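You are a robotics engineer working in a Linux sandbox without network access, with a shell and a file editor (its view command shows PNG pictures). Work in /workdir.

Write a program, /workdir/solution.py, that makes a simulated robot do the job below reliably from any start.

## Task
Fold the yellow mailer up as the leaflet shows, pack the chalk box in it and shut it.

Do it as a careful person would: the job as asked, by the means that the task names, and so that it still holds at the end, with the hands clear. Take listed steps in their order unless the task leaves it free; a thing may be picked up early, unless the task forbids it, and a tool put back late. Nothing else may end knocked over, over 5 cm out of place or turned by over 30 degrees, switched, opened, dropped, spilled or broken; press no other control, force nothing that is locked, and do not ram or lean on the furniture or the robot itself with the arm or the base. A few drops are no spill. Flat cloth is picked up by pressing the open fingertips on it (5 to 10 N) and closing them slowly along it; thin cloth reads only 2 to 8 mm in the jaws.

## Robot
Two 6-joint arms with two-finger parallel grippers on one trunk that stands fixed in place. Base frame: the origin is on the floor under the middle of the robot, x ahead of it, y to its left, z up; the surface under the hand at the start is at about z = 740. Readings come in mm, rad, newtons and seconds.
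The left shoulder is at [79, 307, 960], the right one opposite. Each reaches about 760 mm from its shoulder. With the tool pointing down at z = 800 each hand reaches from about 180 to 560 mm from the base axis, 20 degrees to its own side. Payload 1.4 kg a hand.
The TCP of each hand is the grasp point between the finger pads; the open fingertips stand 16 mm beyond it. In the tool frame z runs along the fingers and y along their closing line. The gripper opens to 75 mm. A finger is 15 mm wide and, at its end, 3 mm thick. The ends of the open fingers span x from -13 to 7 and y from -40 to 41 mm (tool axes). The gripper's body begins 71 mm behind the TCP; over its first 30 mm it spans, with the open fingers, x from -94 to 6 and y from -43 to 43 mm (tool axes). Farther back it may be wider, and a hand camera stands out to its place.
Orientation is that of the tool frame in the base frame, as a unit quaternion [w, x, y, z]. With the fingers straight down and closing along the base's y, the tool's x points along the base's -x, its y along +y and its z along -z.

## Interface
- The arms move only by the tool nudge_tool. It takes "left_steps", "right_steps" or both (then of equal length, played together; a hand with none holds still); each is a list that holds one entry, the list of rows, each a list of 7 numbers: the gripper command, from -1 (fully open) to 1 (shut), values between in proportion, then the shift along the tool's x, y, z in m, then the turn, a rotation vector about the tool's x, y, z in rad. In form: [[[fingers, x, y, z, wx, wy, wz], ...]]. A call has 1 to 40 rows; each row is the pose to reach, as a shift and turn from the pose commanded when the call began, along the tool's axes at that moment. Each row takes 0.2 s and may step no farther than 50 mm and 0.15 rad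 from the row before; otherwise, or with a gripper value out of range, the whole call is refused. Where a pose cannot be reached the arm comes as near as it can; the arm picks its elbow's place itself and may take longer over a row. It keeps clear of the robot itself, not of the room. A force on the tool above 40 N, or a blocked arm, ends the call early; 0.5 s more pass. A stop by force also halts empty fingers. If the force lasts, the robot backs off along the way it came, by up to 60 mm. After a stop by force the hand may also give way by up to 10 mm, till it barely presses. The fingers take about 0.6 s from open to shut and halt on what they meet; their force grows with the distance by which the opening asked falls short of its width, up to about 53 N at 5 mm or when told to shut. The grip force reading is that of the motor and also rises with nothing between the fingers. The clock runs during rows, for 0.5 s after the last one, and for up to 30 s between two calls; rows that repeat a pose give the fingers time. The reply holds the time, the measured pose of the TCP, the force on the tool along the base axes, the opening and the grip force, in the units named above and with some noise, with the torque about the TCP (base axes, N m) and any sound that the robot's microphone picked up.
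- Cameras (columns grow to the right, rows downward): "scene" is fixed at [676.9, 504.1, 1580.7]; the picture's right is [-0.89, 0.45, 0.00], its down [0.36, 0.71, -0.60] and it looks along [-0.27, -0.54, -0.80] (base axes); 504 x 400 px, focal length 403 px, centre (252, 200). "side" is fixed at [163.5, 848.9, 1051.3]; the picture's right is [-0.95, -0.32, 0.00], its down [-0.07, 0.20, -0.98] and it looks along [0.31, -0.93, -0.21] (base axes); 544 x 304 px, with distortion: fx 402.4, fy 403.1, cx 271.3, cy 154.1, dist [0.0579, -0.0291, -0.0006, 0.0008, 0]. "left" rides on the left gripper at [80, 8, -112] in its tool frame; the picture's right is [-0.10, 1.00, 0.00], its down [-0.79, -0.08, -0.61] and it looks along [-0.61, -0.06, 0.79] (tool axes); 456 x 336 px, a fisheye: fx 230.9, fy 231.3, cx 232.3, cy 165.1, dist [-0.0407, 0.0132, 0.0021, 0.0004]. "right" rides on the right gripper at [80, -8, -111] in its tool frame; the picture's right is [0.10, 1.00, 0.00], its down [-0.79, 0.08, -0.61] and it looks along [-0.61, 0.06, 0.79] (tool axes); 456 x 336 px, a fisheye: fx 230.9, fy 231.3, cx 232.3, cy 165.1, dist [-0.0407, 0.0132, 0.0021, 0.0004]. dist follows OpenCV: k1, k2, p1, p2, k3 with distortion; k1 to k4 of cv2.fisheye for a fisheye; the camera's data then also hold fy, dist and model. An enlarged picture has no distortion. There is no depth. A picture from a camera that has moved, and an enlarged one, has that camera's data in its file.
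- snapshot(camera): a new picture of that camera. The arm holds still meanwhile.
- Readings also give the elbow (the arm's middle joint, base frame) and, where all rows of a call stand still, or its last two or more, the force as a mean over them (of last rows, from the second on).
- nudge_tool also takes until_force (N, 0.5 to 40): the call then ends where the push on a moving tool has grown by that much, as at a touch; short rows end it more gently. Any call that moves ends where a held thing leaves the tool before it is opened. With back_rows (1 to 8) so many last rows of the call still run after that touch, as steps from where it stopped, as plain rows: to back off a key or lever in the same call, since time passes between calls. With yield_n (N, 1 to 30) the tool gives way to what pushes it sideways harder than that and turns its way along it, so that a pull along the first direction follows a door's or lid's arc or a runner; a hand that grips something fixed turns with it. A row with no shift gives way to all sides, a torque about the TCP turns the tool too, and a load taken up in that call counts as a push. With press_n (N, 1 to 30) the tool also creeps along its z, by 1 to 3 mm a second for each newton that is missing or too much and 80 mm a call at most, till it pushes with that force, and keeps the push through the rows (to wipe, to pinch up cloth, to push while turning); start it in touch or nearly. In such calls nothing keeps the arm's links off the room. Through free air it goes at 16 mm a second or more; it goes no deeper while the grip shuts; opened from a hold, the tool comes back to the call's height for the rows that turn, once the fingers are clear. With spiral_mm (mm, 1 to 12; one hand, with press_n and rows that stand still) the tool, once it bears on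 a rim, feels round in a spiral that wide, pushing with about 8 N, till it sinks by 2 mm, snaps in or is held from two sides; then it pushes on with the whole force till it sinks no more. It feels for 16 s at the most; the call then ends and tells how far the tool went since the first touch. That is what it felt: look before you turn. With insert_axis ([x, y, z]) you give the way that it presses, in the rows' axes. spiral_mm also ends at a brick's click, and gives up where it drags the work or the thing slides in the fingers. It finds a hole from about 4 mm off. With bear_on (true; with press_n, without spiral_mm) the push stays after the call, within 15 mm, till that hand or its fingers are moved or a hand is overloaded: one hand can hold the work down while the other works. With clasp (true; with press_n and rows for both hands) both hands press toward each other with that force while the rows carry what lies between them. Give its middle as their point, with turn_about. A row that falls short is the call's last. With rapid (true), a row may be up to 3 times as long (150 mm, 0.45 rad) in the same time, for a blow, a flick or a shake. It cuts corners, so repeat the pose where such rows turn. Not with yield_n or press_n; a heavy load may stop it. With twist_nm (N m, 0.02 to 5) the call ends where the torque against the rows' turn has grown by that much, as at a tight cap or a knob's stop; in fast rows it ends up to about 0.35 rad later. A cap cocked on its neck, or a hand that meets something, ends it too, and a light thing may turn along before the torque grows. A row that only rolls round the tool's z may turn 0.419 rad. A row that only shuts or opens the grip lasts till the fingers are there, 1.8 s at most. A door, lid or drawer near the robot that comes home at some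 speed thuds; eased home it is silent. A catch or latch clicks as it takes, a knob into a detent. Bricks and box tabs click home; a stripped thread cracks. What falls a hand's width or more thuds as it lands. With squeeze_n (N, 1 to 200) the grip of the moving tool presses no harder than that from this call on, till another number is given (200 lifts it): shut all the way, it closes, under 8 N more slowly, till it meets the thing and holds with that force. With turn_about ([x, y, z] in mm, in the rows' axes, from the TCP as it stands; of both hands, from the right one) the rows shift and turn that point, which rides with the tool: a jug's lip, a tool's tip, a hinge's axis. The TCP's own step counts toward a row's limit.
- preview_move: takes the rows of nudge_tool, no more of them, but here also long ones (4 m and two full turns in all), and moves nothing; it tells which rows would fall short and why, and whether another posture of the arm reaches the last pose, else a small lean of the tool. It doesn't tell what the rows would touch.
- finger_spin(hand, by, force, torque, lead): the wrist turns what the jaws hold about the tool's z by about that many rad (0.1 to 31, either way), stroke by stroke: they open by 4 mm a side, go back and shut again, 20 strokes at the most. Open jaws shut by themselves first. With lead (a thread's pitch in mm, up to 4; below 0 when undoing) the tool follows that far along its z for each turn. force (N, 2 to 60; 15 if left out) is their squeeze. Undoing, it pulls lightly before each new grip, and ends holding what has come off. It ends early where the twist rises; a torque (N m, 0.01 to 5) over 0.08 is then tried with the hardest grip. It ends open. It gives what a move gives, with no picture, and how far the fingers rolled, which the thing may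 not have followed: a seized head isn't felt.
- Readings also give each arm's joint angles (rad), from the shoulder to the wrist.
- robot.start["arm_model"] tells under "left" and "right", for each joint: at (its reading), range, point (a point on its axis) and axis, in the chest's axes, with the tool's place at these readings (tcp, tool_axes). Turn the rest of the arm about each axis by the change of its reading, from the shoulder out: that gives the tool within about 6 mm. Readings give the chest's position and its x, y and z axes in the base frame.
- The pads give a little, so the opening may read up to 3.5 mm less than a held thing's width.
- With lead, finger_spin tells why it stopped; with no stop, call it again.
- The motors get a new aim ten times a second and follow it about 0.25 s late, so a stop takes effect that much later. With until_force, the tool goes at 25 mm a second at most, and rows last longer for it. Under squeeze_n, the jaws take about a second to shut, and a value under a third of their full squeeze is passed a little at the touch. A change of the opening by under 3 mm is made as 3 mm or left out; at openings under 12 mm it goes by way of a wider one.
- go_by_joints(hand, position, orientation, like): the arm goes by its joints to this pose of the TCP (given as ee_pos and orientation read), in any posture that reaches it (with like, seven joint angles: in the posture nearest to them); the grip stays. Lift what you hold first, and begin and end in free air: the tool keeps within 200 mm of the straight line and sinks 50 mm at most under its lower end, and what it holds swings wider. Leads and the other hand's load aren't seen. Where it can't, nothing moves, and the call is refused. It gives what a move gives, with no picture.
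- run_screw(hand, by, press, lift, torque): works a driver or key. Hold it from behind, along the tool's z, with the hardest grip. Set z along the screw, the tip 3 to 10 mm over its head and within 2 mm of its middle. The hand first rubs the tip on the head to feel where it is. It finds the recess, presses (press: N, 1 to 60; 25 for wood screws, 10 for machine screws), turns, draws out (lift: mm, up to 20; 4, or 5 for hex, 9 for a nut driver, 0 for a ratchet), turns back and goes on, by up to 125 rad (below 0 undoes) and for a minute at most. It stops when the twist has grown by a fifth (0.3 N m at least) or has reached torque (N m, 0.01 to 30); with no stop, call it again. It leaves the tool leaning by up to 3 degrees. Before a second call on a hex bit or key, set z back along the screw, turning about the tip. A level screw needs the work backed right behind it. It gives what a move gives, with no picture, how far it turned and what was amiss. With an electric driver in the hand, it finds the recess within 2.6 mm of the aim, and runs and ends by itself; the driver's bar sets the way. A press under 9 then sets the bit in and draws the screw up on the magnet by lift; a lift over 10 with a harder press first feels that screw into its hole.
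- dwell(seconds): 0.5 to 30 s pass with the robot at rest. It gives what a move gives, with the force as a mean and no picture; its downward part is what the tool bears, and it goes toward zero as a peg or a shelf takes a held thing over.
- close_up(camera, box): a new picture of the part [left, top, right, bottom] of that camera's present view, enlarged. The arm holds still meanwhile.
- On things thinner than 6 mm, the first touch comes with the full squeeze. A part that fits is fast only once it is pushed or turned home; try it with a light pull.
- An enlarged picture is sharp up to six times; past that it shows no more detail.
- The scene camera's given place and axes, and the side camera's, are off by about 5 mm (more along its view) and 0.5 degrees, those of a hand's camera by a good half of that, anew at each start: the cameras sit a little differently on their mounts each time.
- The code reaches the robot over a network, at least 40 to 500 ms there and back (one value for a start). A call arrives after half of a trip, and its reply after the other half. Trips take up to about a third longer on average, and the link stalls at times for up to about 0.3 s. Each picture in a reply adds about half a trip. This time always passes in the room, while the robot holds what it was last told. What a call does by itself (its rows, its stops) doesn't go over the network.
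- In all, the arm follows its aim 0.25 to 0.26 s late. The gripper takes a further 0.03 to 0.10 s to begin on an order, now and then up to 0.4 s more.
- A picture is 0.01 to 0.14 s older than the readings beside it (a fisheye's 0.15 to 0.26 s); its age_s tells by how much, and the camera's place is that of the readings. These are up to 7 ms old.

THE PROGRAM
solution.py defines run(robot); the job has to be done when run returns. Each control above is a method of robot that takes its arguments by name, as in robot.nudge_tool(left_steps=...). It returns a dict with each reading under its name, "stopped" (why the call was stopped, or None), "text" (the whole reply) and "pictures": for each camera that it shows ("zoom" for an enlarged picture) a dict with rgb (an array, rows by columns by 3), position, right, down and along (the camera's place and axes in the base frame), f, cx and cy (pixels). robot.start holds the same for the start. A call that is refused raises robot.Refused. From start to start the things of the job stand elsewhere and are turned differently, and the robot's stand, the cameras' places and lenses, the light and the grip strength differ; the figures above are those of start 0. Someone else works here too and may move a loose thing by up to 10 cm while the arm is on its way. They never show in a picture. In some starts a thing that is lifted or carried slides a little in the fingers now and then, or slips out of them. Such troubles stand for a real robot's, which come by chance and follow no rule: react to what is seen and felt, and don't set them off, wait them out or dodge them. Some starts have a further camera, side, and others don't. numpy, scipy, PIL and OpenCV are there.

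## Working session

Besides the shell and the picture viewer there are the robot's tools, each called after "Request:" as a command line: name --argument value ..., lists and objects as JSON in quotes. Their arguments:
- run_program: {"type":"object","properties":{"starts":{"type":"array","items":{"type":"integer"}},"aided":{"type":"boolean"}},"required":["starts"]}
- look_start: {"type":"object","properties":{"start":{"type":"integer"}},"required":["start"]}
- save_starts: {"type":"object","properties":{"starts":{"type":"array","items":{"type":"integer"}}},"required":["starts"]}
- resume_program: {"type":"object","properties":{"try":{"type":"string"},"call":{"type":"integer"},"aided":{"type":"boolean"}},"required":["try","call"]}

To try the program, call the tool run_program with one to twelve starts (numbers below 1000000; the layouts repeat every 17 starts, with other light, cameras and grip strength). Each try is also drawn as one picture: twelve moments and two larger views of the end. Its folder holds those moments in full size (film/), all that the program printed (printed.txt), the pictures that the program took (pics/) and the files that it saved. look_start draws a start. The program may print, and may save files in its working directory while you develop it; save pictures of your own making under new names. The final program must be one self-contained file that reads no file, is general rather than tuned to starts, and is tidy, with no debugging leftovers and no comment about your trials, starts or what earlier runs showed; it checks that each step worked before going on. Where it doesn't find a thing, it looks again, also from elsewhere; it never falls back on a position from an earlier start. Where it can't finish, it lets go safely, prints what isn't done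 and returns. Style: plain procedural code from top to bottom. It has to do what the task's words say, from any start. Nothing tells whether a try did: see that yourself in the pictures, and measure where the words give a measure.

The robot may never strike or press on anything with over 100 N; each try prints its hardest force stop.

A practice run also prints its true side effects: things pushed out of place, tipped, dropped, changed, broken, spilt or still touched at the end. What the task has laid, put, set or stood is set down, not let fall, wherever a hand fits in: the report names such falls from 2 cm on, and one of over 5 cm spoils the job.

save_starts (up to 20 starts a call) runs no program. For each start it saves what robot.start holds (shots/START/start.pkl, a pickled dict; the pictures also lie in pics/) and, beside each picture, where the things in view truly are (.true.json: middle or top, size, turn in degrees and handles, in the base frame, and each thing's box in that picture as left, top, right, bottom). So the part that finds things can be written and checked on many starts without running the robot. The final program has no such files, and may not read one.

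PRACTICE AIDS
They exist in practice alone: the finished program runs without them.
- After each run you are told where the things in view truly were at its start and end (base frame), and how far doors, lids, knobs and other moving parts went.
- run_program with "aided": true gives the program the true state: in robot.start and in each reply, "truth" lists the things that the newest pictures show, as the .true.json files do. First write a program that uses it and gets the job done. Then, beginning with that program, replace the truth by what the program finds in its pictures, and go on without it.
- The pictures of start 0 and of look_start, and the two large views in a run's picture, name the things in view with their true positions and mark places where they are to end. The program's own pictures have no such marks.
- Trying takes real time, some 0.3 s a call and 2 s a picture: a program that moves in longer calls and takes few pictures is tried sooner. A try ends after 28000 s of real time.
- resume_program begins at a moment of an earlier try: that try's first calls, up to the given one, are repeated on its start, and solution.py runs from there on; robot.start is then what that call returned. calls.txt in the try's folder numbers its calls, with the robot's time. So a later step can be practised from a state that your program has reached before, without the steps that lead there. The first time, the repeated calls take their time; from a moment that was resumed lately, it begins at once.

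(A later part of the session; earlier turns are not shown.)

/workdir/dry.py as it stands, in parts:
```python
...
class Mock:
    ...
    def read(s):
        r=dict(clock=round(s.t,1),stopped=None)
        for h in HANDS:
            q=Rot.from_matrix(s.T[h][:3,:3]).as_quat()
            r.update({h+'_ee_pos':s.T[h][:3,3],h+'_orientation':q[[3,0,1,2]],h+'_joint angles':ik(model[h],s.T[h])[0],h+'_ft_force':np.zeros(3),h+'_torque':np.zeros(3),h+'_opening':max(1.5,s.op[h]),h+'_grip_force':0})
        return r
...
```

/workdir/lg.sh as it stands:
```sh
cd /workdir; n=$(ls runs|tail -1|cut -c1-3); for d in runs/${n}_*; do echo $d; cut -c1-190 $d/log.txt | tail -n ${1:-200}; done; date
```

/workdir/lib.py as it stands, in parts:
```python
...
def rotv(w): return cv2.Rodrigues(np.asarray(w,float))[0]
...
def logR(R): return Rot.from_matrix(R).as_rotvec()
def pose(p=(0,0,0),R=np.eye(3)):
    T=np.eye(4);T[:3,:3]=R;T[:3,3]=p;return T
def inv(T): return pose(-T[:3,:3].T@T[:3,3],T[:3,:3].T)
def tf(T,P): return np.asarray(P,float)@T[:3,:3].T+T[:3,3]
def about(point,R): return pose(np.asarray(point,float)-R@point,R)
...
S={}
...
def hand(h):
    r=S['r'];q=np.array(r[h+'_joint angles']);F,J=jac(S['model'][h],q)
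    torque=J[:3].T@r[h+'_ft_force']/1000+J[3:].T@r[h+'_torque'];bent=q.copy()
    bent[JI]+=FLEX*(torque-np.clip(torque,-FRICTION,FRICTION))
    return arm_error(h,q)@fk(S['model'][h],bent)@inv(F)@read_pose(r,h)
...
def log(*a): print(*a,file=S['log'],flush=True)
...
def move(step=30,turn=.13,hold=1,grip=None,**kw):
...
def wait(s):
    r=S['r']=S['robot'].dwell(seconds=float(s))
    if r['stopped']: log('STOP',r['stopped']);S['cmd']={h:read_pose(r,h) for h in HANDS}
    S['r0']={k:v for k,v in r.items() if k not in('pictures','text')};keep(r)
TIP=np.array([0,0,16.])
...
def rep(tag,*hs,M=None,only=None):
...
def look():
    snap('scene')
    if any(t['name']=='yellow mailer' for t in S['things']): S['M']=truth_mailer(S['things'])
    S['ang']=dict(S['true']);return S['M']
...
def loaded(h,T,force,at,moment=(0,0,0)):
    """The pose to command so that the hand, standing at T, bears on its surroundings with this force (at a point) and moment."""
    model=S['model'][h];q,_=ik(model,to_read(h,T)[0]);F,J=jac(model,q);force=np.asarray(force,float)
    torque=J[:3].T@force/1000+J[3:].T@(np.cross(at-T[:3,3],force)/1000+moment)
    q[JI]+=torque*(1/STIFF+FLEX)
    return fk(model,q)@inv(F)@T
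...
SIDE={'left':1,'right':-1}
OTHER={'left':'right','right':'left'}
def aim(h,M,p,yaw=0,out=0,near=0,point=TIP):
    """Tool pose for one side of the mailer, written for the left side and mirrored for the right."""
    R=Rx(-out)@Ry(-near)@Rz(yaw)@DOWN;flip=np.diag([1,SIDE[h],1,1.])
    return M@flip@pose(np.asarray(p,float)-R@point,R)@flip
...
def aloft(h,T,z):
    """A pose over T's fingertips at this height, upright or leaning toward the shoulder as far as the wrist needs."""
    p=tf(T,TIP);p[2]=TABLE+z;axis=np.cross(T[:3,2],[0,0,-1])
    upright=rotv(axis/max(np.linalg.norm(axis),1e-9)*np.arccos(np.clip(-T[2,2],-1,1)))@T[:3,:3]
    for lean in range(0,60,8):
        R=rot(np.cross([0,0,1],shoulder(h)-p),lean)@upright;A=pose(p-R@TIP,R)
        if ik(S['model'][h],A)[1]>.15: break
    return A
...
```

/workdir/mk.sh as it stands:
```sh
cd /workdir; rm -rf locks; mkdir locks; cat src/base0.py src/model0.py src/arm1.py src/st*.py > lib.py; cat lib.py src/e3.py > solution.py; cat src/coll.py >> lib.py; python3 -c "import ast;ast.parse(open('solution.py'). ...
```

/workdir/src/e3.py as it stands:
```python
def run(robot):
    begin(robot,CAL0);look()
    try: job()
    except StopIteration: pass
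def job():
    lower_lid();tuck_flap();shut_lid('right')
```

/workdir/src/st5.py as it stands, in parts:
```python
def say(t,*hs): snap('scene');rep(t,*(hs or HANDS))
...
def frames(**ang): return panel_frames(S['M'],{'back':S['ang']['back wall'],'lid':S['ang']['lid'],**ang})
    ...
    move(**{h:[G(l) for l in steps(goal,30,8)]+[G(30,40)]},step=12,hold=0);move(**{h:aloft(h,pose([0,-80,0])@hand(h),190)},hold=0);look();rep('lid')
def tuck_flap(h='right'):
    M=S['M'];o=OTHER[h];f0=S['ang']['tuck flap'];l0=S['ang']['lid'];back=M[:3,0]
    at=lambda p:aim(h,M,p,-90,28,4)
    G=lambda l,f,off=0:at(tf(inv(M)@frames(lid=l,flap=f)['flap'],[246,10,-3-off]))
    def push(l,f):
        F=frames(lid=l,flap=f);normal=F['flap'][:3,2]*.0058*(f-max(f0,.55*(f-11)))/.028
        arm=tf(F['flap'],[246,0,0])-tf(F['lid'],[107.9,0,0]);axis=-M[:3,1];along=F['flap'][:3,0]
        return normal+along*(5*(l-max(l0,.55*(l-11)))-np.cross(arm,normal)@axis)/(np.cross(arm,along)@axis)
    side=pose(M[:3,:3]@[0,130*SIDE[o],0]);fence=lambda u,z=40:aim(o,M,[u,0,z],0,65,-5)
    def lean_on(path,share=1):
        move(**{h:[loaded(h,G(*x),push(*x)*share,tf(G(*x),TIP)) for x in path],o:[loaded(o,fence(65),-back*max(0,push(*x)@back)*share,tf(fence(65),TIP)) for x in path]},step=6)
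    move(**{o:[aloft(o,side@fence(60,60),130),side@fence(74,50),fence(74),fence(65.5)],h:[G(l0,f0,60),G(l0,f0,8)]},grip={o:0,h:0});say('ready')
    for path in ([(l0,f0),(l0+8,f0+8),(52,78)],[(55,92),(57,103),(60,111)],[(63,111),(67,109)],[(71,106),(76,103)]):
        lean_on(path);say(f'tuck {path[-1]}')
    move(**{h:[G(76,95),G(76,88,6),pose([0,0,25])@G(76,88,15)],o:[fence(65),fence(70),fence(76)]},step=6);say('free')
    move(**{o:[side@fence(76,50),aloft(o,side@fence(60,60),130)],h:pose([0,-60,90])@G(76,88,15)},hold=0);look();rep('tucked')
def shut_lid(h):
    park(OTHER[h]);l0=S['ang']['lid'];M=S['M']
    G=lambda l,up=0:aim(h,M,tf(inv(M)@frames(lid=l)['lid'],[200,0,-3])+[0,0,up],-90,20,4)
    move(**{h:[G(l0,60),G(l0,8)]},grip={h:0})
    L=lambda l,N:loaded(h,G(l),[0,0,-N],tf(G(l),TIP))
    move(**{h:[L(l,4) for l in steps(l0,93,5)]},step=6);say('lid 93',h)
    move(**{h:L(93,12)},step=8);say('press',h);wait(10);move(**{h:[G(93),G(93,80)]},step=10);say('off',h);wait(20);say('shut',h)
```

```bash
cd /workdir; cat src/st1.py src/st2.py src/st3.py src/st4.py; cat lg2.sh crop.py; sh lg2.sh 30
```

```text
def azim(M): return np.degrees(np.arctan2(M[1,0],M[0,0]))
def flat(x,y,az): return pose([x,y,TABLE],Rz(az))
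def on_card(p,margin=11):
    ring=np.array(p)+margin*np.array([[cosd(a),sind(a)] for a in range(0,360,45)])
    return all(any(cv2.pointPolygonTest(q['outline'].astype('f4'),(float(u),float(v)),True)>-1.5 for q in PANELS.values()) for u,v in ring)
def slide_blank(goal):
    M=S['M'];mid=azim(mix(M,goal,.5));lean={'left':90,'right':-90};P={}
    for h in HANDS:
        way=np.array([cosd(lean[h]-mid),sind(lean[h]-mid)]);P[h]=next(way*r for r in range(150,60,-5) if on_card(way*r))
    spot=lambda h,M:tf(M,[*P[h],CARD])
    at=lambda h,p:tool(np.eye(4),p,0,10,lean[h])
    move(**{h:[at(h,spot(h,M)+[0,0,z]) for z in (90,10)] for h in HANDS},grip={h:0 for h in HANDS},hold=0)
    move(**{h:loaded(h,at(h,spot(h,M)),[0,0,-7],spot(h,M)) for h in HANDS},step=8);rep('press',*HANDS)
    path={h:[] for h in HANDS}
    for t in steps(0,1,1/8):
        for h in HANDS:
            p=spot(h,mix(M,goal,t));d=unit(p-spot(h,mix(M,goal,t-.02)));path[h].append(loaded(h,at(h,p),3.5*d+[0,0,-7],p))
    move(**path,step=14);rep('slid',*HANDS,M=goal)
    move(**{h:[pose([0,0,z])@hand(h) for z in (6,90)] for h in HANDS},hold=0)
def bring_blank(goal):
    n=int(abs(azim(goal)-azim(S['M']))/52)+1
    for k in range(n):
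        slide_blank(mix(S['M'],goal,1/(n-k)));look()
def nip(h,E,reach,name,roll=33,yaw=-90,down=26,squeeze=9,stiff=1):
    """E: frame on the hinge, x pointing inward; reach: distance of the free edge"""
    a=S['ang'].get(name,0);op=74;d=op-reach*cosd(a)-5.5;s=1 if yaw<0 else -1;w=op/2
    G=lambda z,t:tool(E,[d,0,z],yaw,t,0,finger(s*w))
    def L(t,N,k):
        T=G(CARD,t);return loaded(h,o@T,E[:3,:3]@[N*max(t,0)/130,0,-N],tf(T,finger(s*w*k)),E[:3,1]*.006*stiff*max(t,0))
    move(**{h:[G(90,0),G(10+52*sind(a),0)]},grip={h:op},squeeze_n=200);o=settle(h,G(10+52*sind(a),0),finger(s*w),(1,1,0))
    move(**{h:[L(-1.2,0,0)]},step=5,hold=1);rep('down',h,M=E)
    move(**{h:[L(-1.2,8,0)]},step=5,hold=1);rep('touch',h,M=E)
    move(grip={h:op-6},hold=2);rep('seat',h,M=E);w-=3;d-=3
    move(**{h:L(-1.2,down,.1)},step=10);rep('press',h,M=E)
    move(grip={h:0},squeeze_n=squeeze);rep('shut',h,M=E);w1=S['r'][h+'_opening']/2;d-=w-w1;w=w1
    for t0,t1 in ((-1.2,roll*.6),(roll*.6,roll)):
        move(**{h:[L(t,down,1) for t in steps(t0,t1,4)]},hold=0,turn=.149);rep('roll',h,M=E)
        ok=S['r'][h+'_opening']>2*w-15
        if not ok: break
    if ok: wait(3);ok=S['r'][h+'_opening']>2*w-15;rep('held',h,M=E)
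    move(**{h:[L(roll/2,down,1),L(roll/2,0,1)] if ok else pose([0,0,3])@hand(h)},hold=0)
    move(grip={h:op},squeeze_n=200,**{h:pose([0,0,8])@hand(h)},hold=2)
    move(**{h:pose([0,0,70])@hand(h)},hold=0)
def lift_edge(h,F,reach,name,**kw):
    for _ in range(3):
        nip(h,S['M']@F,reach,name,**kw);look();rep('nipped')
        if S['ang'][name]+S['ang'].get(name.replace('inner wall','wall top'),0)*('inner' in name)>12: return
    need(0,'nip')
def spring(angle,rest): return .007*(angle-max(rest,.55*(angle-11)))
def side_nip(h,side):
    s=SIDE[side];lift_edge(h,pose([0,152.6*s,0],Rz(-90*s)),48.6,side+' inner wall',yaw=90*s,roll=42,stiff=.3,down=22,squeeze=8)
def bear(h,T,force,at=None,off=np.eye(4)):
    at=tf(T,TIP) if at is None else at;force=np.asarray(force,float)
    move(**{h:[off@loaded(h,T,force*2/np.linalg.norm(force),at)]},step=6,hold=1)
    move(**{h:[off@loaded(h,T,force*k,at) for k in (.15,.3,1)]},step=12)
def polar(r,a): return np.array([r*cosd(a),0,r*sind(a)])
def outside(h,E,p,lean): return tool(E,p,-90*SIDE[h],lean,0)
def wall_frame(h,v): return S['M']@pose([56*SIDE[h],v,0],Rz(90-90*SIDE[h]))
def press_down(h,E,x,lean,force,z=CARD+.7):
    at=lambda z:outside(h,E,[x,0,z],lean)
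    move(**{h:[aloft(h,at(100),120),at(70),at(9)]},grip={h:0},squeeze_n=200);o=settle(h,at(9),tol=1.5,n=1)
    bear(h,at(z),[0,0,-force],off=o);rep('hold',h)
def lift_off(h):
    T=hand(h);back=pose([0,0,5])@T@pose([0,0,-75]);move(**{h:[pose([0,0,5])@T,back,aloft(h,back,130)]},hold=0)
def swing_wall(h,E,a0,a1,rest,fix=None,tag=None):
    A=steps(a0,a1,13);normal=lambda a:polar(1,a+90)
    path=[outside(h,E,polar(41,a)-3*normal(a),np.interp(a,[25,45,120,150],[57,62,38,22])) for a in A]
    return trace(h,path,[E[:3,:3]@normal(a)*max(0,spring(a,rest))/.045 for a in A],fix=fix,tag=tag,E=E)
def front_wall(goal=156):
    press_down('left',wall_frame('left',40),-48,30,23);look()
    E=wall_frame('right',-35);a=S['ang']['front wall'];G=lambda x,z:outside('right',E,[x,0,z],55)
    move(right=[aloft('right',G(80,0),120),G(75,50),G(62,6)],grip=dict(right=0),squeeze_n=200)
    fix=trace('right',[G(62,6),G(50,6),G(39,7)],tag='under',E=E)
    fix=swing_wall('right',E,a-4,goal,a,fix,'front');wait(15);rep('held',*HANDS)
    swing_wall('right',E,goal,70,88);lift_off('right');lift_off('left');park('left');look();rep('front wall')
def back_wall(goal=156):
    press_down('right',wall_frame('right',-25),-50,22,23);look()
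    E=wall_frame('left',20);edge=161.6+45.9*cosd(S['ang']['tuck flap']);G=lambda p,lean:outside('left',E,p,lean)
    move(left=[aloft('left',G([edge+20,0,0],55),120),G([edge+20,0,50],55),G([edge+12,0,5],55)],grip=dict(left=0),squeeze_n=200)
    move(left=G([edge-10,0,4],55),step=10,hold=0)
    flap=S['ang']['tuck flap'];spot=lambda b:G(polar(52,b)+polar(109.7,1.6*b)+polar(30,1.75*b+flap)-polar(3,1.75*b+flap+90),np.interp(b,[0,20],[56,62]))
    move(left=[spot(b) for b in steps(0,30,5)],step=25,hold=0);snap('scene');rep('lift',*HANDS,M=E)
    move(left=[spot(b) for b in steps(30,64,5)],step=25);wait(3);snap('scene');rep('lifted',*HANDS,M=E)
    move(left=[spot(b) for b in steps(64,22,7)]+[G([130,0,60],64)],step=30,hold=0);snap('scene');rep('rest',*HANDS,M=E)
    move(left=[G([75,0,24],64),G([42,0,16],63)],step=15);snap('scene');rep('in',*HANDS,M=E)
    fix=trace('left',[G([38,0,16],63)],tag='in',E=E)
    fix=swing_wall('left',E,28,122,30,fix,'back');fix=swing_wall('left',E,122,52,62)
    T=hand('right');move(right=[pose([0,0,5])@T,pose(S['M'][:3,:3]@[-14,0,70])@T],hold=0)
    move(right=pose(S['M'][:3,:3]@[-70,0,25])@hand('right'),hold=0);look();press_down('right',wall_frame('right',0),7,52,15,1.5);look();E=wall_frame('left',10)
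    fix=swing_wall('left',E,52,goal,62,fix,'back');wait(15);rep('held',*HANDS)
    swing_wall('left',E,goal,70,88);lift_off('left');lift_off('right');look();rep('back wall')
def nip_ends():
    park('right');lift_edge('left',pose([-56,40,0]),51.2,'front wall')
    lift_edge('left',pose([217.6,0,0],Rz(180)),45.9,'tuck flap',yaw=90,roll=30)
def carry_box(h,goal):
    F=pose([-56,40*SIDE[h],0]);G=lambda M,z:tool(M@F,[0,0,z],-90*SIDE[h])
    M=S["M"];travel(h,G(M,75),235,grip={h:34},squeeze_n=200);move(**{h:G(M,26)},step=15)
    move(grip={h:0},hold=2);rep('pinch',h);need(S['r'][h+'_opening']>.6,'carry')
    move(**{h:[G(mix(M,goal,t),26) for t in steps(0,1,.1)]},step=15);settle(h,G(goal,26),n=1);S['M']=goal
    move(grip={h:34},hold=2);move(**{h:G(goal,130)},hold=0)
def hold_box(h,u=-15,v=50,force=22):
    M=S['M'];G=lambda z:aim(h,M,[u,v,z],0,15,25)
    move(**{h:[pose([-25,0,0])@G(130),G(60),G(10)]},grip={h:0},squeeze_n=200);o=settle(h,G(10),tol=2,n=1)
    bear(h,G(CARD+2),[0,0,-force],off=o);rep('hold',h)
def let_box_go(h):
    T=hand(h);move(**{h:[pose([0,0,4])@T,pose([-12,0,50])@T,pose([-30,0,130])@T]},hold=0)
def ear_pose(h,end,a,s=38,z=11):
    w=-1 if end=='front' else 1
    if end=='front': lean=np.interp(a,[0,90,155],[72,76,84]),20,np.interp(a,[0,90,155],[24,6,-5]);lead=np.interp(a,[0,90,155],[4,6,4.5])
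    else: lean=np.interp(a,[0,90,155],[55,68,72]),np.interp(a,[0,90,155],[30,27,22]),np.interp(a,[0,50,90,155],[6,12,22,36]);lead=np.interp(a,[0,90,155],[6,6,4])
    p=[w*(56-s*sind(a)+lead*cosd(a)),93.3+s*cosd(a)+lead*sind(a),z]
    return aim(h,S['M'],p,*lean),S['M'][:3,:3]@[-w*cosd(a),-SIDE[h]*sind(a),0]
def fold_ear(h,end,goal=155,seconds=8):
    name=f'{h} {end} ear';a0=S['ang'].get(name,0);T=ear_pose(h,end,a0-18)[0];away=S['M'][:3,:3]@[0,SIDE[h],0]
    move(**{h:[aloft(h,pose(away*60)@T,110),pose(away*35+[0,0,20])@T,T]},grip={h:0},squeeze_n=200)
    fix=trace(h,[ear_pose(h,end,a)[0] for a in steps(a0-18,goal,22)],limit=14);look();rep('ear',h,OTHER[h])
    wait(seconds)
    move(**{h:[ear_pose(h,end,a)[0] for a in steps(goal,62,10)]},hold=0);T=ear_pose(h,end,62)[0]
    move(**{h:[pose(away*25+[0,0,10])@T,aloft(h,pose(away*70)@T,110)]},hold=0);look();rep(name)
def ears(h):
    hold_box(OTHER[h]);look()
    for end in ('back','front'): fold_ear(h,end)
    let_box_go(OTHER[h])
def side_wall(h,raised=False):
    M=S['M'];inward=M[:3,:3]@[0,-SIDE[h],0];down=np.array([0,0,-1.])
    edge=152.6+48.6*cosd(S['ang'][h+' inner wall']+S['ang'].get(h+' wall top',0))
    G=lambda v,z,out,near=0,op=0:aim(h,M,[-18,v,z],0,out,near,finger(op/2))
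    P=lambda r,b:(95.6+r*cosd(b),r*sind(b))
    def say(t): snap('scene');rep(t,*HANDS)
    T=G(97.5,14.5,68,15,40);ridge=tf(M,[-18,92*SIDE[h],55])
    def press(N): r=move(**{h:loaded(h,T,(inward*.25+down)*N,ridge)},step=8);say(f'press {N}');return r.get('heard','')
    if not raised:
        start=G(edge+12,5,55)
        move(**{h:[aloft(h,start,120),G(edge+25,50,55),start]},grip={h:0},squeeze_n=200);o=settle(h,start,tol=1.5,n=1)
        move(**{h:o@G(edge-10,4,55)},step=10,hold=0)
        move(**{h:[G(*P(r,b),l) for r,b,l in ((86,10,57),(84,27,60),(80,46,64),(44,46,66))]},step=15)
        B=steps(46,85,13)
        trace(h,[G(*P(42,b),np.interp(b,[46,85],[66,70]),np.interp(b,[46,85],[0,15])) for b in B],[inward*np.interp(b,[46,85],[.5,2]) for b in B])
        move(**{h:[G(98,42,70,15,op) for op in (14,28,40)]+[G(97.5,z,68,15,40) for z in (34,22)]},grip={h:[14,28,40]},step=8,hold=0);say('over')
        press(6);press(14)
    press(22);press(30);wait(6);say('held')
    move(**{h:[loaded(h,T,inward*3,ridge),loaded(h,G(97.5,40,66,15,40),inward*2,ridge)]},step=10,hold=0);say('up')
    L=steps(66,0,11);move(**{h:[loaded(h,G(97.5,40,l,np.interp(l,[30,66],[25,15]),40),inward*1,ridge) for l in L]},step=10,hold=0);say('roll')
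    move(**{h:G(97,22,0,25,40)},step=8,hold=0);say('down')
    ops=[32,24,16,8];r=move(**{h:[G(97,22,0,25,op) for op in ops]},grip={h:ops},step=2,hold=1);say('close')
    r=move(grip={h:0},hold=2);say('pinch')
    move(grip={h:0},squeeze_n=14,hold=2);U=hand(h);move(**{h:loaded(h,U,down*24,tf(U,TIP))},step=10);say('drag')
    move(**{h:hand(h)},step=10,hold=0);move(grip={h:30},squeeze_n=200,hold=2);move(**{h:pose([-30,0,100])@hand(h)},hold=0);look();rep(h+' side')
sh /workdir/lg.sh $1 | grep -v -E "^[0-9.]+ (down|touch|seat|press|shut|around|free|roll) \|" | sed -E 's/ my-?[0-9.]+//g; s/ op0.0 g[0-9]+//g; s/\.[0-9]?([] ])/\1/g; s/  +/ /g; s/\[ /[/g; s/ \| *$//'
import cv2,glob,numpy as np,sys
run=sorted(glob.glob('/workdir/runs/*'))[-1] if sys.argv[1]=='-' else sys.argv[1]
a,b=int(sys.argv[2]),int(sys.argv[3]);cam=sys.argv[4] if len(sys.argv)>4 else 'scene'
f=sorted(glob.glob(run+f'/pics/*{cam}.png'))[a:b or None]
ims=[cv2.resize(cv2.imread(x)[80:260,140:340],None,fx=1.6,fy=1.6,interpolation=cv2.INTER_CUBIC) if cam=='scene' else cv2.resize(cv2.imread(x),None,fx=.7,fy=.7,interpolation=cv2.INTER_AREA) for x in f]
while len(ims)%4: ims.append(ims[0]*0)
cv2.imwrite('/workdir/m.png',np.vstack([np.hstack(ims[i:i+4]) for i in range(0,len(ims),4)]));print(f[0])
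runs/054_start0
resumed /workdir/runs/050_start0/hist.pkl
713 lowered | R[-22 -2 87] p-63 F[1 0 1] | bw=92 l=67 flap=54
726 lid | l=40
733 ready | L[65 -0 36] p12 F[1 0 0] | R[-48 -10 146] p-5 F[-1 1 0]
736 tuck (52, 78) | L[58 -0 38] p14 F[5 0 0] | R[-41 -12 107 ] p-8 F[-4 -1 2] | l=44 flap=106
739 tuck (60, 111) | L[14 -9 35] p31 F[-1 0 0] | R[34 -12 107] p-24 F[0 0 0] | l=3 flap=82 | M[-49 -50] 36 t35
741 tuck (67, 109) | L[14 -9 35] p31 F[-2 0 0] | R[36 -9 103] p-26 F[-1 -1 1] | flap=80 | M[-49 -50] 37 t35
743 tuck (76, 103) | L[16 -8 35] p31 F[-8 0 1] | R[30 -6 89] p-25 F[0 0 1] | l=6 | M[-48 -50] 36 t37
752 tucked | l=12 flap=67
766 lid 93 | R[-35 -1 55] p-5 F[-1 0 8] | fw=92 l=87 flap=62
782 off | R[-37 -1 128] p-4 F[0 0 -2] | l=55 flap=64 | M[-13 -0] -4 t0
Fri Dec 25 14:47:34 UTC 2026
```

View /workdir/start0/pics/000_scene.png

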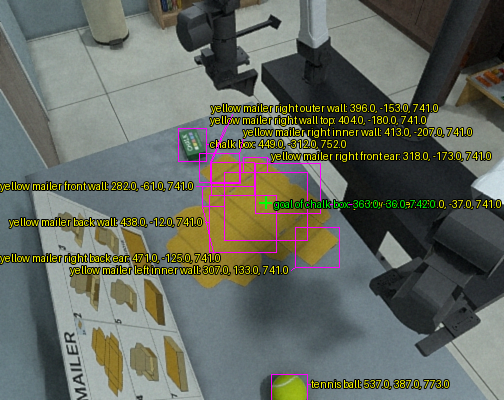

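```bash
cd /workdir
python3 - <<'E'
s=open('src/st5.py').read()
a=s.index('def tuck_flap');b=s.index('def shut_lid')
new='''def trace2(stages,fix=None,limit=12,tag=None):
    fix=fix or {h:np.zeros(6) for h in stages[0]}
    for goals in stages:
        L={h:loaded(h,T,F,tf(T,TIP)) for h,(T,F) in goals.items()}
        move(**{h:pose(fix[h][:3])@about(tf(L[h],TIP),rotv(fix[h][3:]))@L[h] for h in L},step=9,turn=.12,hold=0)
        for h,(T,F) in goals.items():
            H=hand(h);e=np.r_[tf(T,TIP)-tf(H,TIP),logR(T[:3,:3]@H[:3,:3].T)];x=fix[h];x+=.7*e
            x[:3]*=min(1,limit/np.linalg.norm(x[:3]));x[3:]*=min(1,limit/200/np.linalg.norm(x[3:]))
            if tag: log('   ',h,'e',e[:3]@S['M'][:3,:3],'fix',x[:3]@S['M'][:3,:3])
        if tag: say(tag)
    return fix
def tuck_flap(h='right'):
    M=S['M'];o=OTHER[h];f0=S['ang']['tuck flap'];l0=S['ang']['lid'];back=M[:3,0]
    def G(l,f,off=0):
        r,x=(24,-6) if l+f>130 else (35.5,5.5)
        return aim(h,M,tf(inv(M)@frames(lid=l,flap=f)['flap'],[217.6+r,-8*SIDE[o],-off]),0,0,40,np.array([x,0,16]))
    side=pose(M[:3,:3]@[0,130*SIDE[o],0]);fence=lambda u,z=44:aim(o,M,[u,0,z],0,65,-4,np.array([5.5,0,16]))
    def both(l,f):
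        F=frames(lid=l,flap=f)['flap'][:3,2]*.065*(f-f0)
        return {h:(G(l,f),F),o:(fence(57),-back*(F@back))}
    move(**{o:[aloft(o,side@fence(60,60),130),side@fence(70,50),fence(70),fence(60)],h:[G(l0,f0,60),G(l0,f0,8)]},grip={o:0,h:70});say('ready')
    fix=trace2([both(*x) for x in ((l0+5,f0+1),(57,f0+7),(60,75),(60,88),(60,100),(60,110),(61,112),(66,110),(70,107),(74,103))],tag='tuck')
    move(**{h:[G(74,100),G(74,98,8),pose([0,0,25])@G(74,98,15)],o:[fence(57),fence(62),fence(70)]},step=6);say('free')
    move(**{o:[side@fence(70,50),aloft(o,side@fence(60,60),130)],h:pose([0,0,70])@G(74,98,15)},hold=0);look();rep('tucked')
'''
s=s[:a]+new+s[b:]
s=s.replace("""[200,0,-3])+[0,0,up],-90,20,4)
    move(**{h:[G(l0,60),G(l0,8)]},grip={h:0})""","""[200,0,-1])+[0,0,up],0,0,15,np.array([5.5,0,16]))
    move(**{h:[G(l0,60),G(l0,8)]},grip={h:70})""")
open('src/st5.py','w').write(s)
E
cat d2.py; sh mk.sh
```

```text
exec(open('dry.py').read());exec(open('src/e3.py').read())
def chalk(): return flat(452,-290,84)
for cards in (False,True):
    ang={'front wall':86.5,'back wall':86.5,'lid':0,'tuck flap':20,**{f'{h} {e}':90 for h in HANDS for e in('front ear','back ear','outer wall','wall top','inner wall')}}
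    M=flat(420,0,0);m=dry(M,ang);m.quiet=True;m.cards=cards
    def go(f,*a,skip=(),**k): m.skip=skip;f(*a);ang.update({n.replace('_',' '):v for n,v in k.items()});print(f.__name__,worst())
    W=['left wing','right wing']
    go(pack_chalk,skip=['floor']);go(crease_wings,skip=W,left_lid_wing=62,right_lid_wing=62);go(crease_flap,'right',skip=['flap'],tuck_flap=52);go(flatten_wings,skip=W+['lid'],left_lid_wing=95,right_lid_wing=95)
    go(lower_lid,skip=['lid','flap'],lid=37);go(tuck_flap,skip=['lid','flap']+W,lid=76,tuck_flap=90);go(shut_lid,'right',skip=['lid','flap'])
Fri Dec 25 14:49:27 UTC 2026
```

Request:
resume_program --try "runs/050_start0" --call 414 --aided true

```text
start 0: the program ran to its end; ended at 800 s after 46 calls; force stops 0; side effects: none; picture: runs/055_start0/film.png
truly, at the start (base frame, mm): yellow mailer middle [360.0, -37.0, 741.0], turned -73.0 degrees; chalk box middle [449.0, -312.0, 752.0], turned -96.0 degrees; yellow mailer inside top [363.0, -36.0, 742.0], turned -73.0 degrees; yellow mailer right front ear middle [318.0, -173.0, 741.0], turned to -0.0 degrees (shut 90.0, open 0.0); bed knob middle [284.0, 565.0, 753.0], turned 90.0 degrees; yellow mailer right inner wall middle [413.0, -207.0, 741.0], turned to 0.0 degrees (shut 90.0, open 0.0); yellow mailer right wall top middle [404.0, -180.0, 741.0], turned to 0.0 degrees (shut 90.0, open 0.0); yellow mailer right outer wall middle [396.0, -153.0, 741.0], turned to 0.0 degrees (shut 90.0, open 0.0); bed knob middle [324.0, 615.0, 753.0], turned 90.0 degrees; yellow mailer front wall middle [282.0, -61.0, 741.0], turned to 0.0 degrees (shut 90.0, open 0.0); tennis ball middle [537.0, 387.0, 773.0], turned 82.0 degrees; yellow mailer right back ear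 middle [471.0, -125.0, 741.0], turned to 0.0 degrees (shut 90.0, open 0.0); crown board middle [474.0, 575.0, 744.0], turned -89.0 degrees; shelf divider middle [314.0, 690.0, 767.0], turned -85.0 degrees; yellow mailer back wall middle [438.0, -12.0, 741.0], turned to -0.0 degrees (shut 90.0, open 0.0); yellow mailer left inner wall middle [307.0, 133.0, 741.0], turned to 0.0 degrees (shut 90.0, open 0.0)
truly, at the end (base frame, mm): yellow mailer middle [437.0, 12.0, 741.0], turned -88.0 degrees; chalk box middle [447.0, 18.0, 754.0], turned -90.0 degrees; yellow mailer tuck flap middle [379.0, 10.0, 845.0], turned to 55.2 degrees (shut 90.0, open 0.0); yellow mailer lid middle [446.0, 12.0, 823.0], turned to 55.1 degrees (shut 90.0, open 0.0); yellow mailer right lid wing middle [436.0, -74.0, 808.0], turned to 96.2 degrees (shut 90.0, open 0.0); yellow mailer front wall middle [382.0, 10.0, 767.0], turned to 91.5 degrees (shut 90.0, open 0.0); yellow mailer left lid wing middle [431.0, 97.0, 808.0], turned to 95.8 degrees (shut 90.0, open 0.0); yellow mailer right wall top middle [439.0, -82.0, 793.0], turned to 83.0 degrees (shut 90.0, open 0.0); yellow mailer left wall top middle [434.0, 105.0, 793.0], turned to 88.2 degrees (shut 90.0, open 0.0); yellow mailer back wall middle [492.0, 13.0, 767.0], turned to 91.5 degrees (shut 90.0, open 0.0); yellow mailer right inner wall middle [439.0, -79.0, 768.0], turned to 96.2 degrees (shut 90.0, open 0.0); yellow mailer right outer wall middle [439.0, -84.0, 767.0], turned to 89.5 degrees (shut 90.0, open 0.0); yellow mailer left outer wall middle [434.0, 108.0, 767.0], turned to 89.5 degrees (shut 90.0, open 0.0); tennis ball middle [537.0, 387.0, 773.0], turned 82.0 degrees; mailer leaflet middle [771.0, 110.0,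 873.0], turned -92.0 degrees; crown board middle [474.0, 575.0, 744.0], turned -89.0 degrees
truly, parts that move: yellow mailer right front ear turns from 90 (shut) to 0 (open) degrees: -0 at the start, -0 to -0 on the way, -0 at the end; yellow mailer right inner wall turns from 90 (shut) to 0 (open) degrees: 0 at the start, 0 to 96.2 on the way, 96.2 at the end; yellow mailer right wall top turns from 90 (shut) to 0 (open) degrees: 0 at the start, 0 to 83.1 on the way, 83 at the end; yellow mailer right outer wall turns from 90 (shut) to 0 (open) degrees: 0 at the start, 0 to 89.5 on the way, 89.5 at the end; yellow mailer front wall turns from 90 (shut) to 0 (open) degrees: 0 at the start, 0 to 91.5 on the way, 91.5 at the end; yellow mailer right back ear turns from 90 (shut) to 0 (open) degrees: 0 at the start, 0 to 0 on the way, 0 at the end; yellow mailer back wall turns from 90 (shut) to 0 (open) degrees: -0 at the start, -0 to 91.5 on the way, 91.5 at the end; yellow mailer left inner wall turns from 90 (shut) to 0 (open) degrees: 0 at the start, 0 to 91.3 on the way, 91 at the end
```

```bash
cd /workdir; sh lg2.sh 60; python3 crop.py - 2 0
```

```text
runs/055_start0
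resumed /workdir/runs/050_start0/hist.pkl
713 lowered | R[-22 -2 87] p-63 F[1 -1 2] | bw=92 l=68 flap=54
726 lid | l=40
732 ready | L[64 0 39] p10 F[2 0 -1] | R[-51 9 146 ] p-40 F[-1 1 0] op70 g0
 right e [-0 0 -3] fix [-0 0 -2]
 left e [-2 -0 3] fix [-1 -0 2]
733 tuck | L[64 0 40] p8 F[9 0 -3] | R[-55 8 127] p-40 F[1 1 2] op70 g0 | l=42 flap=57
 right e [1 -0 0] fix [0 -0 -1]
 left e [-0 -0 0] fix [-1 -0 2]
735 tuck | L[62 -0 43] p9 F[3 0 -1] | R[-67 8 96] p-40 F[0 -1 2] op70 g0 | l=54 flap=65
 right e [1 2 1] fix [1 1 -1 ]
 left e [0 -0 -2] fix [-1 -0 1 ]
737 tuck | L[61 -0 46] p10 F[2 0 -1] | R[-64 5 83] p-40 F[-4 -2 3] op70 g0 | l=58 flap=75
 right e [1 2 2 ] fix [2 3 0]
 left e [0 0 -1] fix [-0 -0 0]
738 tuck | L[61 -0 45 ] p10 F[1 0 2] | R[-60 5 78] p-40 F[-4 -3 1] op70 g0 | flap=88
 right e [-4 0 -2] fix [-0 3 -1]
 left e [1 -0 -1] fix [0 -0 -0]
739 tuck | L[61 -0 45] p10 F[2 0 0] | R[-50 7 81] p-41 F[-3 -2 1] op70 g0 | l=46 flap=110
 right e [-11 -2 -8 ] fix [-8 1 -7]
 left e [5 0 -0] fix [4 -0 -1 ]
740 tuck | L[57 -0 44] p12 F[-2 0 1] | R[-39 10 85] p-42 F[-2 -1 1] op70 g0 | l=38 flap=122
 right e [-9 -2 -6] fix [-9 -0 -7]
 left e [4 0 2] fix [7 0 0]
741 tuck | L[58 -1 41] p10 F[5 0 -1] | R[-40 10 82] p-42 F[0 0 2] op70 g0 | l=40
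 right e [-9 -2 -8] fix [-9 -1 -7]
 left e [2 0 2] fix [8 0 2]
742 tuck | L[60 -0 41] p10 F[10 -1 -3] | R[-44 10 74] p-41 F[0 1 1] op70 g0 | l=44
 right e [-9 -2 -8 ] fix [-9 -1 -7]
 left e [6 1 -2] fix [11 1 0]
744 tuck | L[56 -2 46] p13 F[-8 -1 3] | R[-45 10 67] p-41 F[0 0 1] op70 g0 | l=49
 right e [-8 -1 -6] fix [-9 -1 -7]
 left e [2 1 -0] fix [11 2 0]
745 tuck | L[60 -1 44] p11 F[-2 0 -2] | R[-49 9 58] p-41 F[-1 -1 2] op70 g0 | l=54 flap=116
751 tucked
762 lid 93 | R[-29 -2 56] p-15 F[4 1 8] op69 g0 | fw=92 l=87 flap=52
779 off | R[-31 -1 124] p-15 F[1 1 -1] op70 g0 | l=55 flap=55 | M[-4 0] 1 t0
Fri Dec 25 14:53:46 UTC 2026
/workdir/runs/055_start0/pics/479_scene.png
```

View /workdir/m.png

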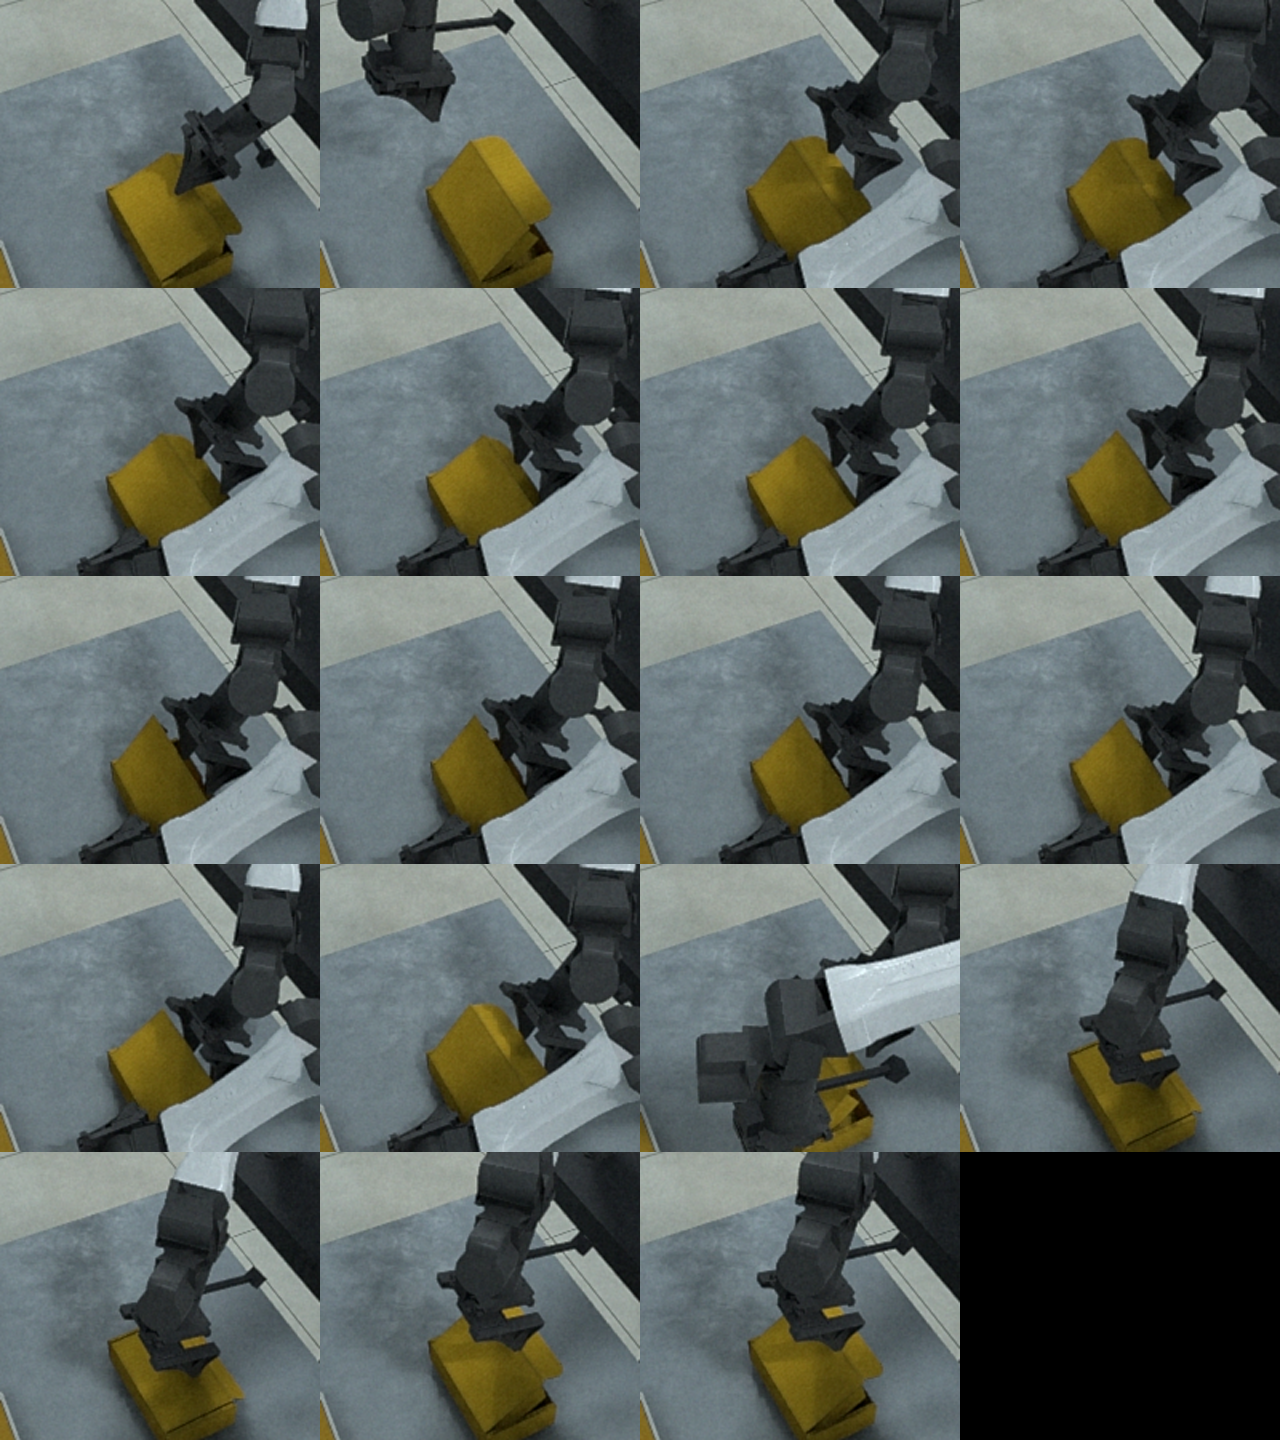

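```bash
cd /workdir
python3 - <<'E'
s=open('src/st5.py').read()
a=s.index('def tuck_flap');b=s.index('def shut_lid')
new='''def tuck_flap(h='right'):
    M=S['M'];o=OTHER[h];f0=S['ang']['tuck flap'];l0=S['ang']['lid'];none=np.zeros(3)
    def G(l,f,off=0):
        r,x=(24,-6) if l+f>130 else (35.5,5.5)
        return aim(h,M,tf(inv(M)@frames(lid=l,flap=f)['flap'],[217.6+r,15,-off]),0,0,40,np.array([x,0,16]))
    A=lambda l,off=0:aim(o,M,tf(inv(M)@frames(lid=l)['lid'],[195,40,-3-off]),0,40,0)
    down=lambda l:np.array([0,0,-.04*(l-l0)])
    move(**{o:[aloft(o,A(l0,50),200),A(l0,30),A(l0,6)],h:[G(l0,f0,70),G(l0,f0,30)]},grip={o:0,h:30});say('ready')
    fix=trace2([{o:(A(l),down(l)),h:(G(l,f,off),none)} for l,f,off in ((l0+8,f0,20),(57,f0,6),(57,70,0),(57,85,0),(57,100,0),(57,113,0),(62,112,0),(67,109,0),(71,106,0),(75,103,0))],tag='tuck')
    move(**{h:[G(75,100),G(75,98,8),pose([0,0,25])@G(75,98,20),pose([0,-60,90])@G(75,98,20)]},step=10);say('free')
    fix=trace2([{o:(A(l),down(l))} for l in (81,87,92)],fix,tag='down')
    move(**{o:loaded(o,A(93),[0,0,-12],tf(A(93),TIP))},step=8);say('press');wait(10)
    move(**{o:[A(93),A(93,80)]},step=10);say('off');wait(20);say('shut')
'''
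s=s[:a]+new+s[b:]
open('src/st5.py','w').write(s)
s=open('src/e3.py').read().replace(";shut_lid('right')","")
open('src/e3.py','w').write(s)
E
sh mk.sh; grep -n "snapshot" runs/055_start0/calls.txt | head -5; sed -n 413,424p runs/055_start0/calls.txt | cut -c1-100
```

```text
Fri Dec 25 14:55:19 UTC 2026
1:1 0.1 s snapshot
6:6 10.6 s snapshot
21:21 39.3 s snapshot
36:36 71.1 s snapshot
41:41 81.3 s snapshot
413 697.7 s nudge_tool
414 697.8 s snapshot
415 698.0 s snapshot
416 701.8 s nudge_tool
417 706.6 s nudge_tool
418 713.8 s nudge_tool
419 713.9 s snapshot
420 720.6 s dwell
421 724.3 s nudge_tool
422 726.3 s nudge_tool
423 726.4 s snapshot
424 732.4 s nudge_tool
```

Request:
resume_program --try "runs/050_start0" --call 414 --aided true

```text
start 0: the program ran to its end; ended at 790 s after 46 calls; force stops 0; side effects: none; picture: runs/056_start0/film.png
truly, at the start (base frame, mm): yellow mailer middle [360.0, -37.0, 741.0], turned -73.0 degrees; chalk box middle [449.0, -312.0, 752.0], turned -96.0 degrees; yellow mailer inside top [363.0, -36.0, 742.0], turned -73.0 degrees; yellow mailer right front ear middle [318.0, -173.0, 741.0], turned to -0.0 degrees (shut 90.0, open 0.0); bed knob middle [284.0, 565.0, 753.0], turned 90.0 degrees; yellow mailer right inner wall middle [413.0, -207.0, 741.0], turned to 0.0 degrees (shut 90.0, open 0.0); yellow mailer right wall top middle [404.0, -180.0, 741.0], turned to 0.0 degrees (shut 90.0, open 0.0); yellow mailer right outer wall middle [396.0, -153.0, 741.0], turned to 0.0 degrees (shut 90.0, open 0.0); bed knob middle [324.0, 615.0, 753.0], turned 90.0 degrees; yellow mailer front wall middle [282.0, -61.0, 741.0], turned to 0.0 degrees (shut 90.0, open 0.0); tennis ball middle [537.0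, 387.0, 773.0], turned 82.0 degrees; yellow mailer right back ear middle [471.0, -125.0, 741.0], turned to 0.0 degrees (shut 90.0, open 0.0); crown board middle [474.0, 575.0, 744.0], turned -89.0 degrees; shelf divider middle [314.0, 690.0, 767.0], turned -85.0 degrees; yellow mailer back wall middle [438.0, -12.0, 741.0], turned to -0.0 degrees (shut 90.0, open 0.0); yellow mailer left inner wall middle [307.0, 133.0, 741.0], turned to 0.0 degrees (shut 90.0, open 0.0)
truly, at the end (base frame, mm): yellow mailer middle [458.0, 12.0, 741.0], turned -88.0 degrees; chalk box middle [468.0, 19.0, 754.0], turned -88.0 degrees; yellow mailer tuck flap middle [399.0, 10.0, 849.0], turned to 43.5 degrees (shut 90.0, open 0.0); yellow mailer left lid wing middle [451.0, 98.0, 808.0], turned to 95.9 degrees (shut 90.0, open 0.0); yellow mailer lid middle [467.0, 13.0, 823.0], turned to 55.2 degrees (shut 90.0, open 0.0); yellow mailer left wall top middle [455.0, 106.0, 793.0], turned to 88.2 degrees (shut 90.0, open 0.0); yellow mailer front wall middle [403.0, 10.0, 767.0], turned to 91.5 degrees (shut 90.0, open 0.0); yellow mailer left inner wall middle [455.0, 103.0, 768.0], turned to 91.0 degrees (shut 90.0, open 0.0); yellow mailer left outer wall middle [454.0, 108.0, 767.0], turned to 89.5 degrees (shut 90.0, open 0.0); yellow mailer right lid wing middle [458.0, -73.0, 808.0], turned to 96.2 degrees (shut 90.0, open 0.0); yellow mailer right wall top middle [462.0, -81.0, 793.0], turned to 83.0 degrees (shut 90.0, open 0.0); yellow mailer back wall middle [514.0, 15.0, 767.0], turned to 91.5 degrees (shut 90.0, open 0.0); yellow mailer right inner wall middle [462.0, -78.0, 768.0], turned to 96.2 degrees (shut 90.0, open 0.0); yellow mailer right outer wall middle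 [462.0, -84.0, 767.0], turned to 89.5 degrees (shut 90.0, open 0.0); tennis ball middle [537.0, 387.0, 773.0], turned 82.0 degrees; mailer leaflet middle [771.0, 110.0, 873.0], turned -92.0 degrees
truly, parts that move: yellow mailer right front ear turns from 90 (shut) to 0 (open) degrees: -0 at the start, -0 to -0 on the way, -0 at the end; yellow mailer right inner wall turns from 90 (shut) to 0 (open) degrees: 0 at the start, 0 to 96.2 on the way, 96.2 at the end; yellow mailer right wall top turns from 90 (shut) to 0 (open) degrees: 0 at the start, 0 to 83.1 on the way, 83 at the end; yellow mailer right outer wall turns from 90 (shut) to 0 (open) degrees: 0 at the start, 0 to 89.5 on the way, 89.5 at the end; yellow mailer front wall turns from 90 (shut) to 0 (open) degrees: 0 at the start, 0 to 91.5 on the way, 91.5 at the end; yellow mailer right back ear turns from 90 (shut) to 0 (open) degrees: 0 at the start, 0 to 0 on the way, 0 at the end; yellow mailer back wall turns from 90 (shut) to 0 (open) degrees: -0 at the start, -0 to 91.5 on the way, 91.5 at the end; yellow mailer left inner wall turns from 90 (shut) to 0 (open) degrees: 0 at the start, 0 to 91.3 on the way, 91 at the end
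```

```bash
cd /workdir; sh lg2.sh 70; python3 crop.py - 12 0
```

```text
runs/056_start0
resumed /workdir/runs/050_start0/hist.pkl
713 lowered | R[-22 -2 87] p-63 F[1 0 2] | bw=92 l=67 flap=54
726 lid | l=40
730 ready | L[3 41 121] p0 F[2 -1 0] | R[-53 -13 168] p-40 F[0 1 1] op30 g0
 left e [-2 -1 1] fix [-1 -0 1]
 right e [-0 0 -2] fix [-0 0 -1]
732 tuck | L[-7 41 109] p-0 F[-1 0 0] | R[-63 -15 140] p-40 F[2 0 1] op30 g0 | l=50
 left e [-1 0 0] fix [-2 -0 2 ]
 right e [0 -0 -0] fix [0 -0 -1]
734 tuck | L[-16 39 100] p-1 F[5 0 0] | R[-70 -14 106] p-40 F[1 1 1] op30 g0 | l=59
 left e [1 -0 0] fix [-1 -1 2]
 right e [0 -1 -1] fix [0 -0 -2]
735 tuck | L[-19 40 100] p0 F[0 0 -1] | R[-63 -13 93] p-40 F[-1 0 1] op30 g0 | flap=58
 left e [3 -2 0] fix [1 -2 2]
 right e [0 0 0] fix [0 -0 -2]
736 tuck | L[-21 42 101] p1 F[-7 1 0] | R[-58 -15 87] p-40 F[-2 -1 1] op30 g0 | l=61 flap=64
 left e [-1 0 -0] fix [0 -2 2]
 right e [1 1 1] fix [1 0 -1]
737 tuck | L[-16 39 101] p-0 F[0 0 0] | R[-54 -16 82] p-40 F[-2 -1 1] op30 g0 | l=62 flap=66
 left e [-0 0 -0] fix [0 -2 2]
 right e [-0 -0 0] fix [1 -0 -1]
739 tuck | L[-17 39 101] p-0 F[-3 1 -1] | R[-47 -14 82] p-40 F[-2 -2 1] op30 g0
 left e [-1 0 -0] fix [-1 -2 1]
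 right e [-0 -1 -0] fix [0 -1 -1]
740 tuck | L[-19 39 95] p-0 F[1 0 0] | R[-49 -13 74] p-40 F[-2 -2 2] op30 g0 | l=67 flap=65
 left e [-2 -0 -0] fix [-3 -2 1]
 right e [-1 -1 -2] fix [-0 -2 -3]
741 tuck | L[-22 40 88] p-1 F[4 -1 1] | R[-52 -13 67] p-40 F[0 -1 2] op30 g0 | l=71 flap=61
 left e [0 -0 0] fix [-2 -2 2]
 right e [-0 -0 0] fix [-0 -2 -3]
742 tuck | L[-28 40 81] p0 F[0 -1 1] | R[-55 -14 57] p-40 F[-1 0 1] op30 g0 | l=75 flap=60
 left e [1 -0 0] fix [-1 -3 2]
 right e [-0 0 -0] fix [-1 -2 -3]
744 tuck | L[-30 40 76] p0 F[-2 0 2] | R[-57 -15 50] p-40 F[-1 0 1] op30 g0 | l=78 flap=58
 left e [0 0 1] fix [-1 -3 3]
 left e [-0 -0 -1] fix [-1 -3 2]
 left e [0 1 -8] fix [-1 -2 -4 ]
768 off | L[-40 40 126] p1 F[0 0 -1] | R[-78 -74 142] p-40 F[0 1 1] op30 g0 | fw=92 l=55 flap=44 | M[17 0] 2 t0
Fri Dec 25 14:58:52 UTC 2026
/workdir/runs/056_start0/pics/501_scene.png
```

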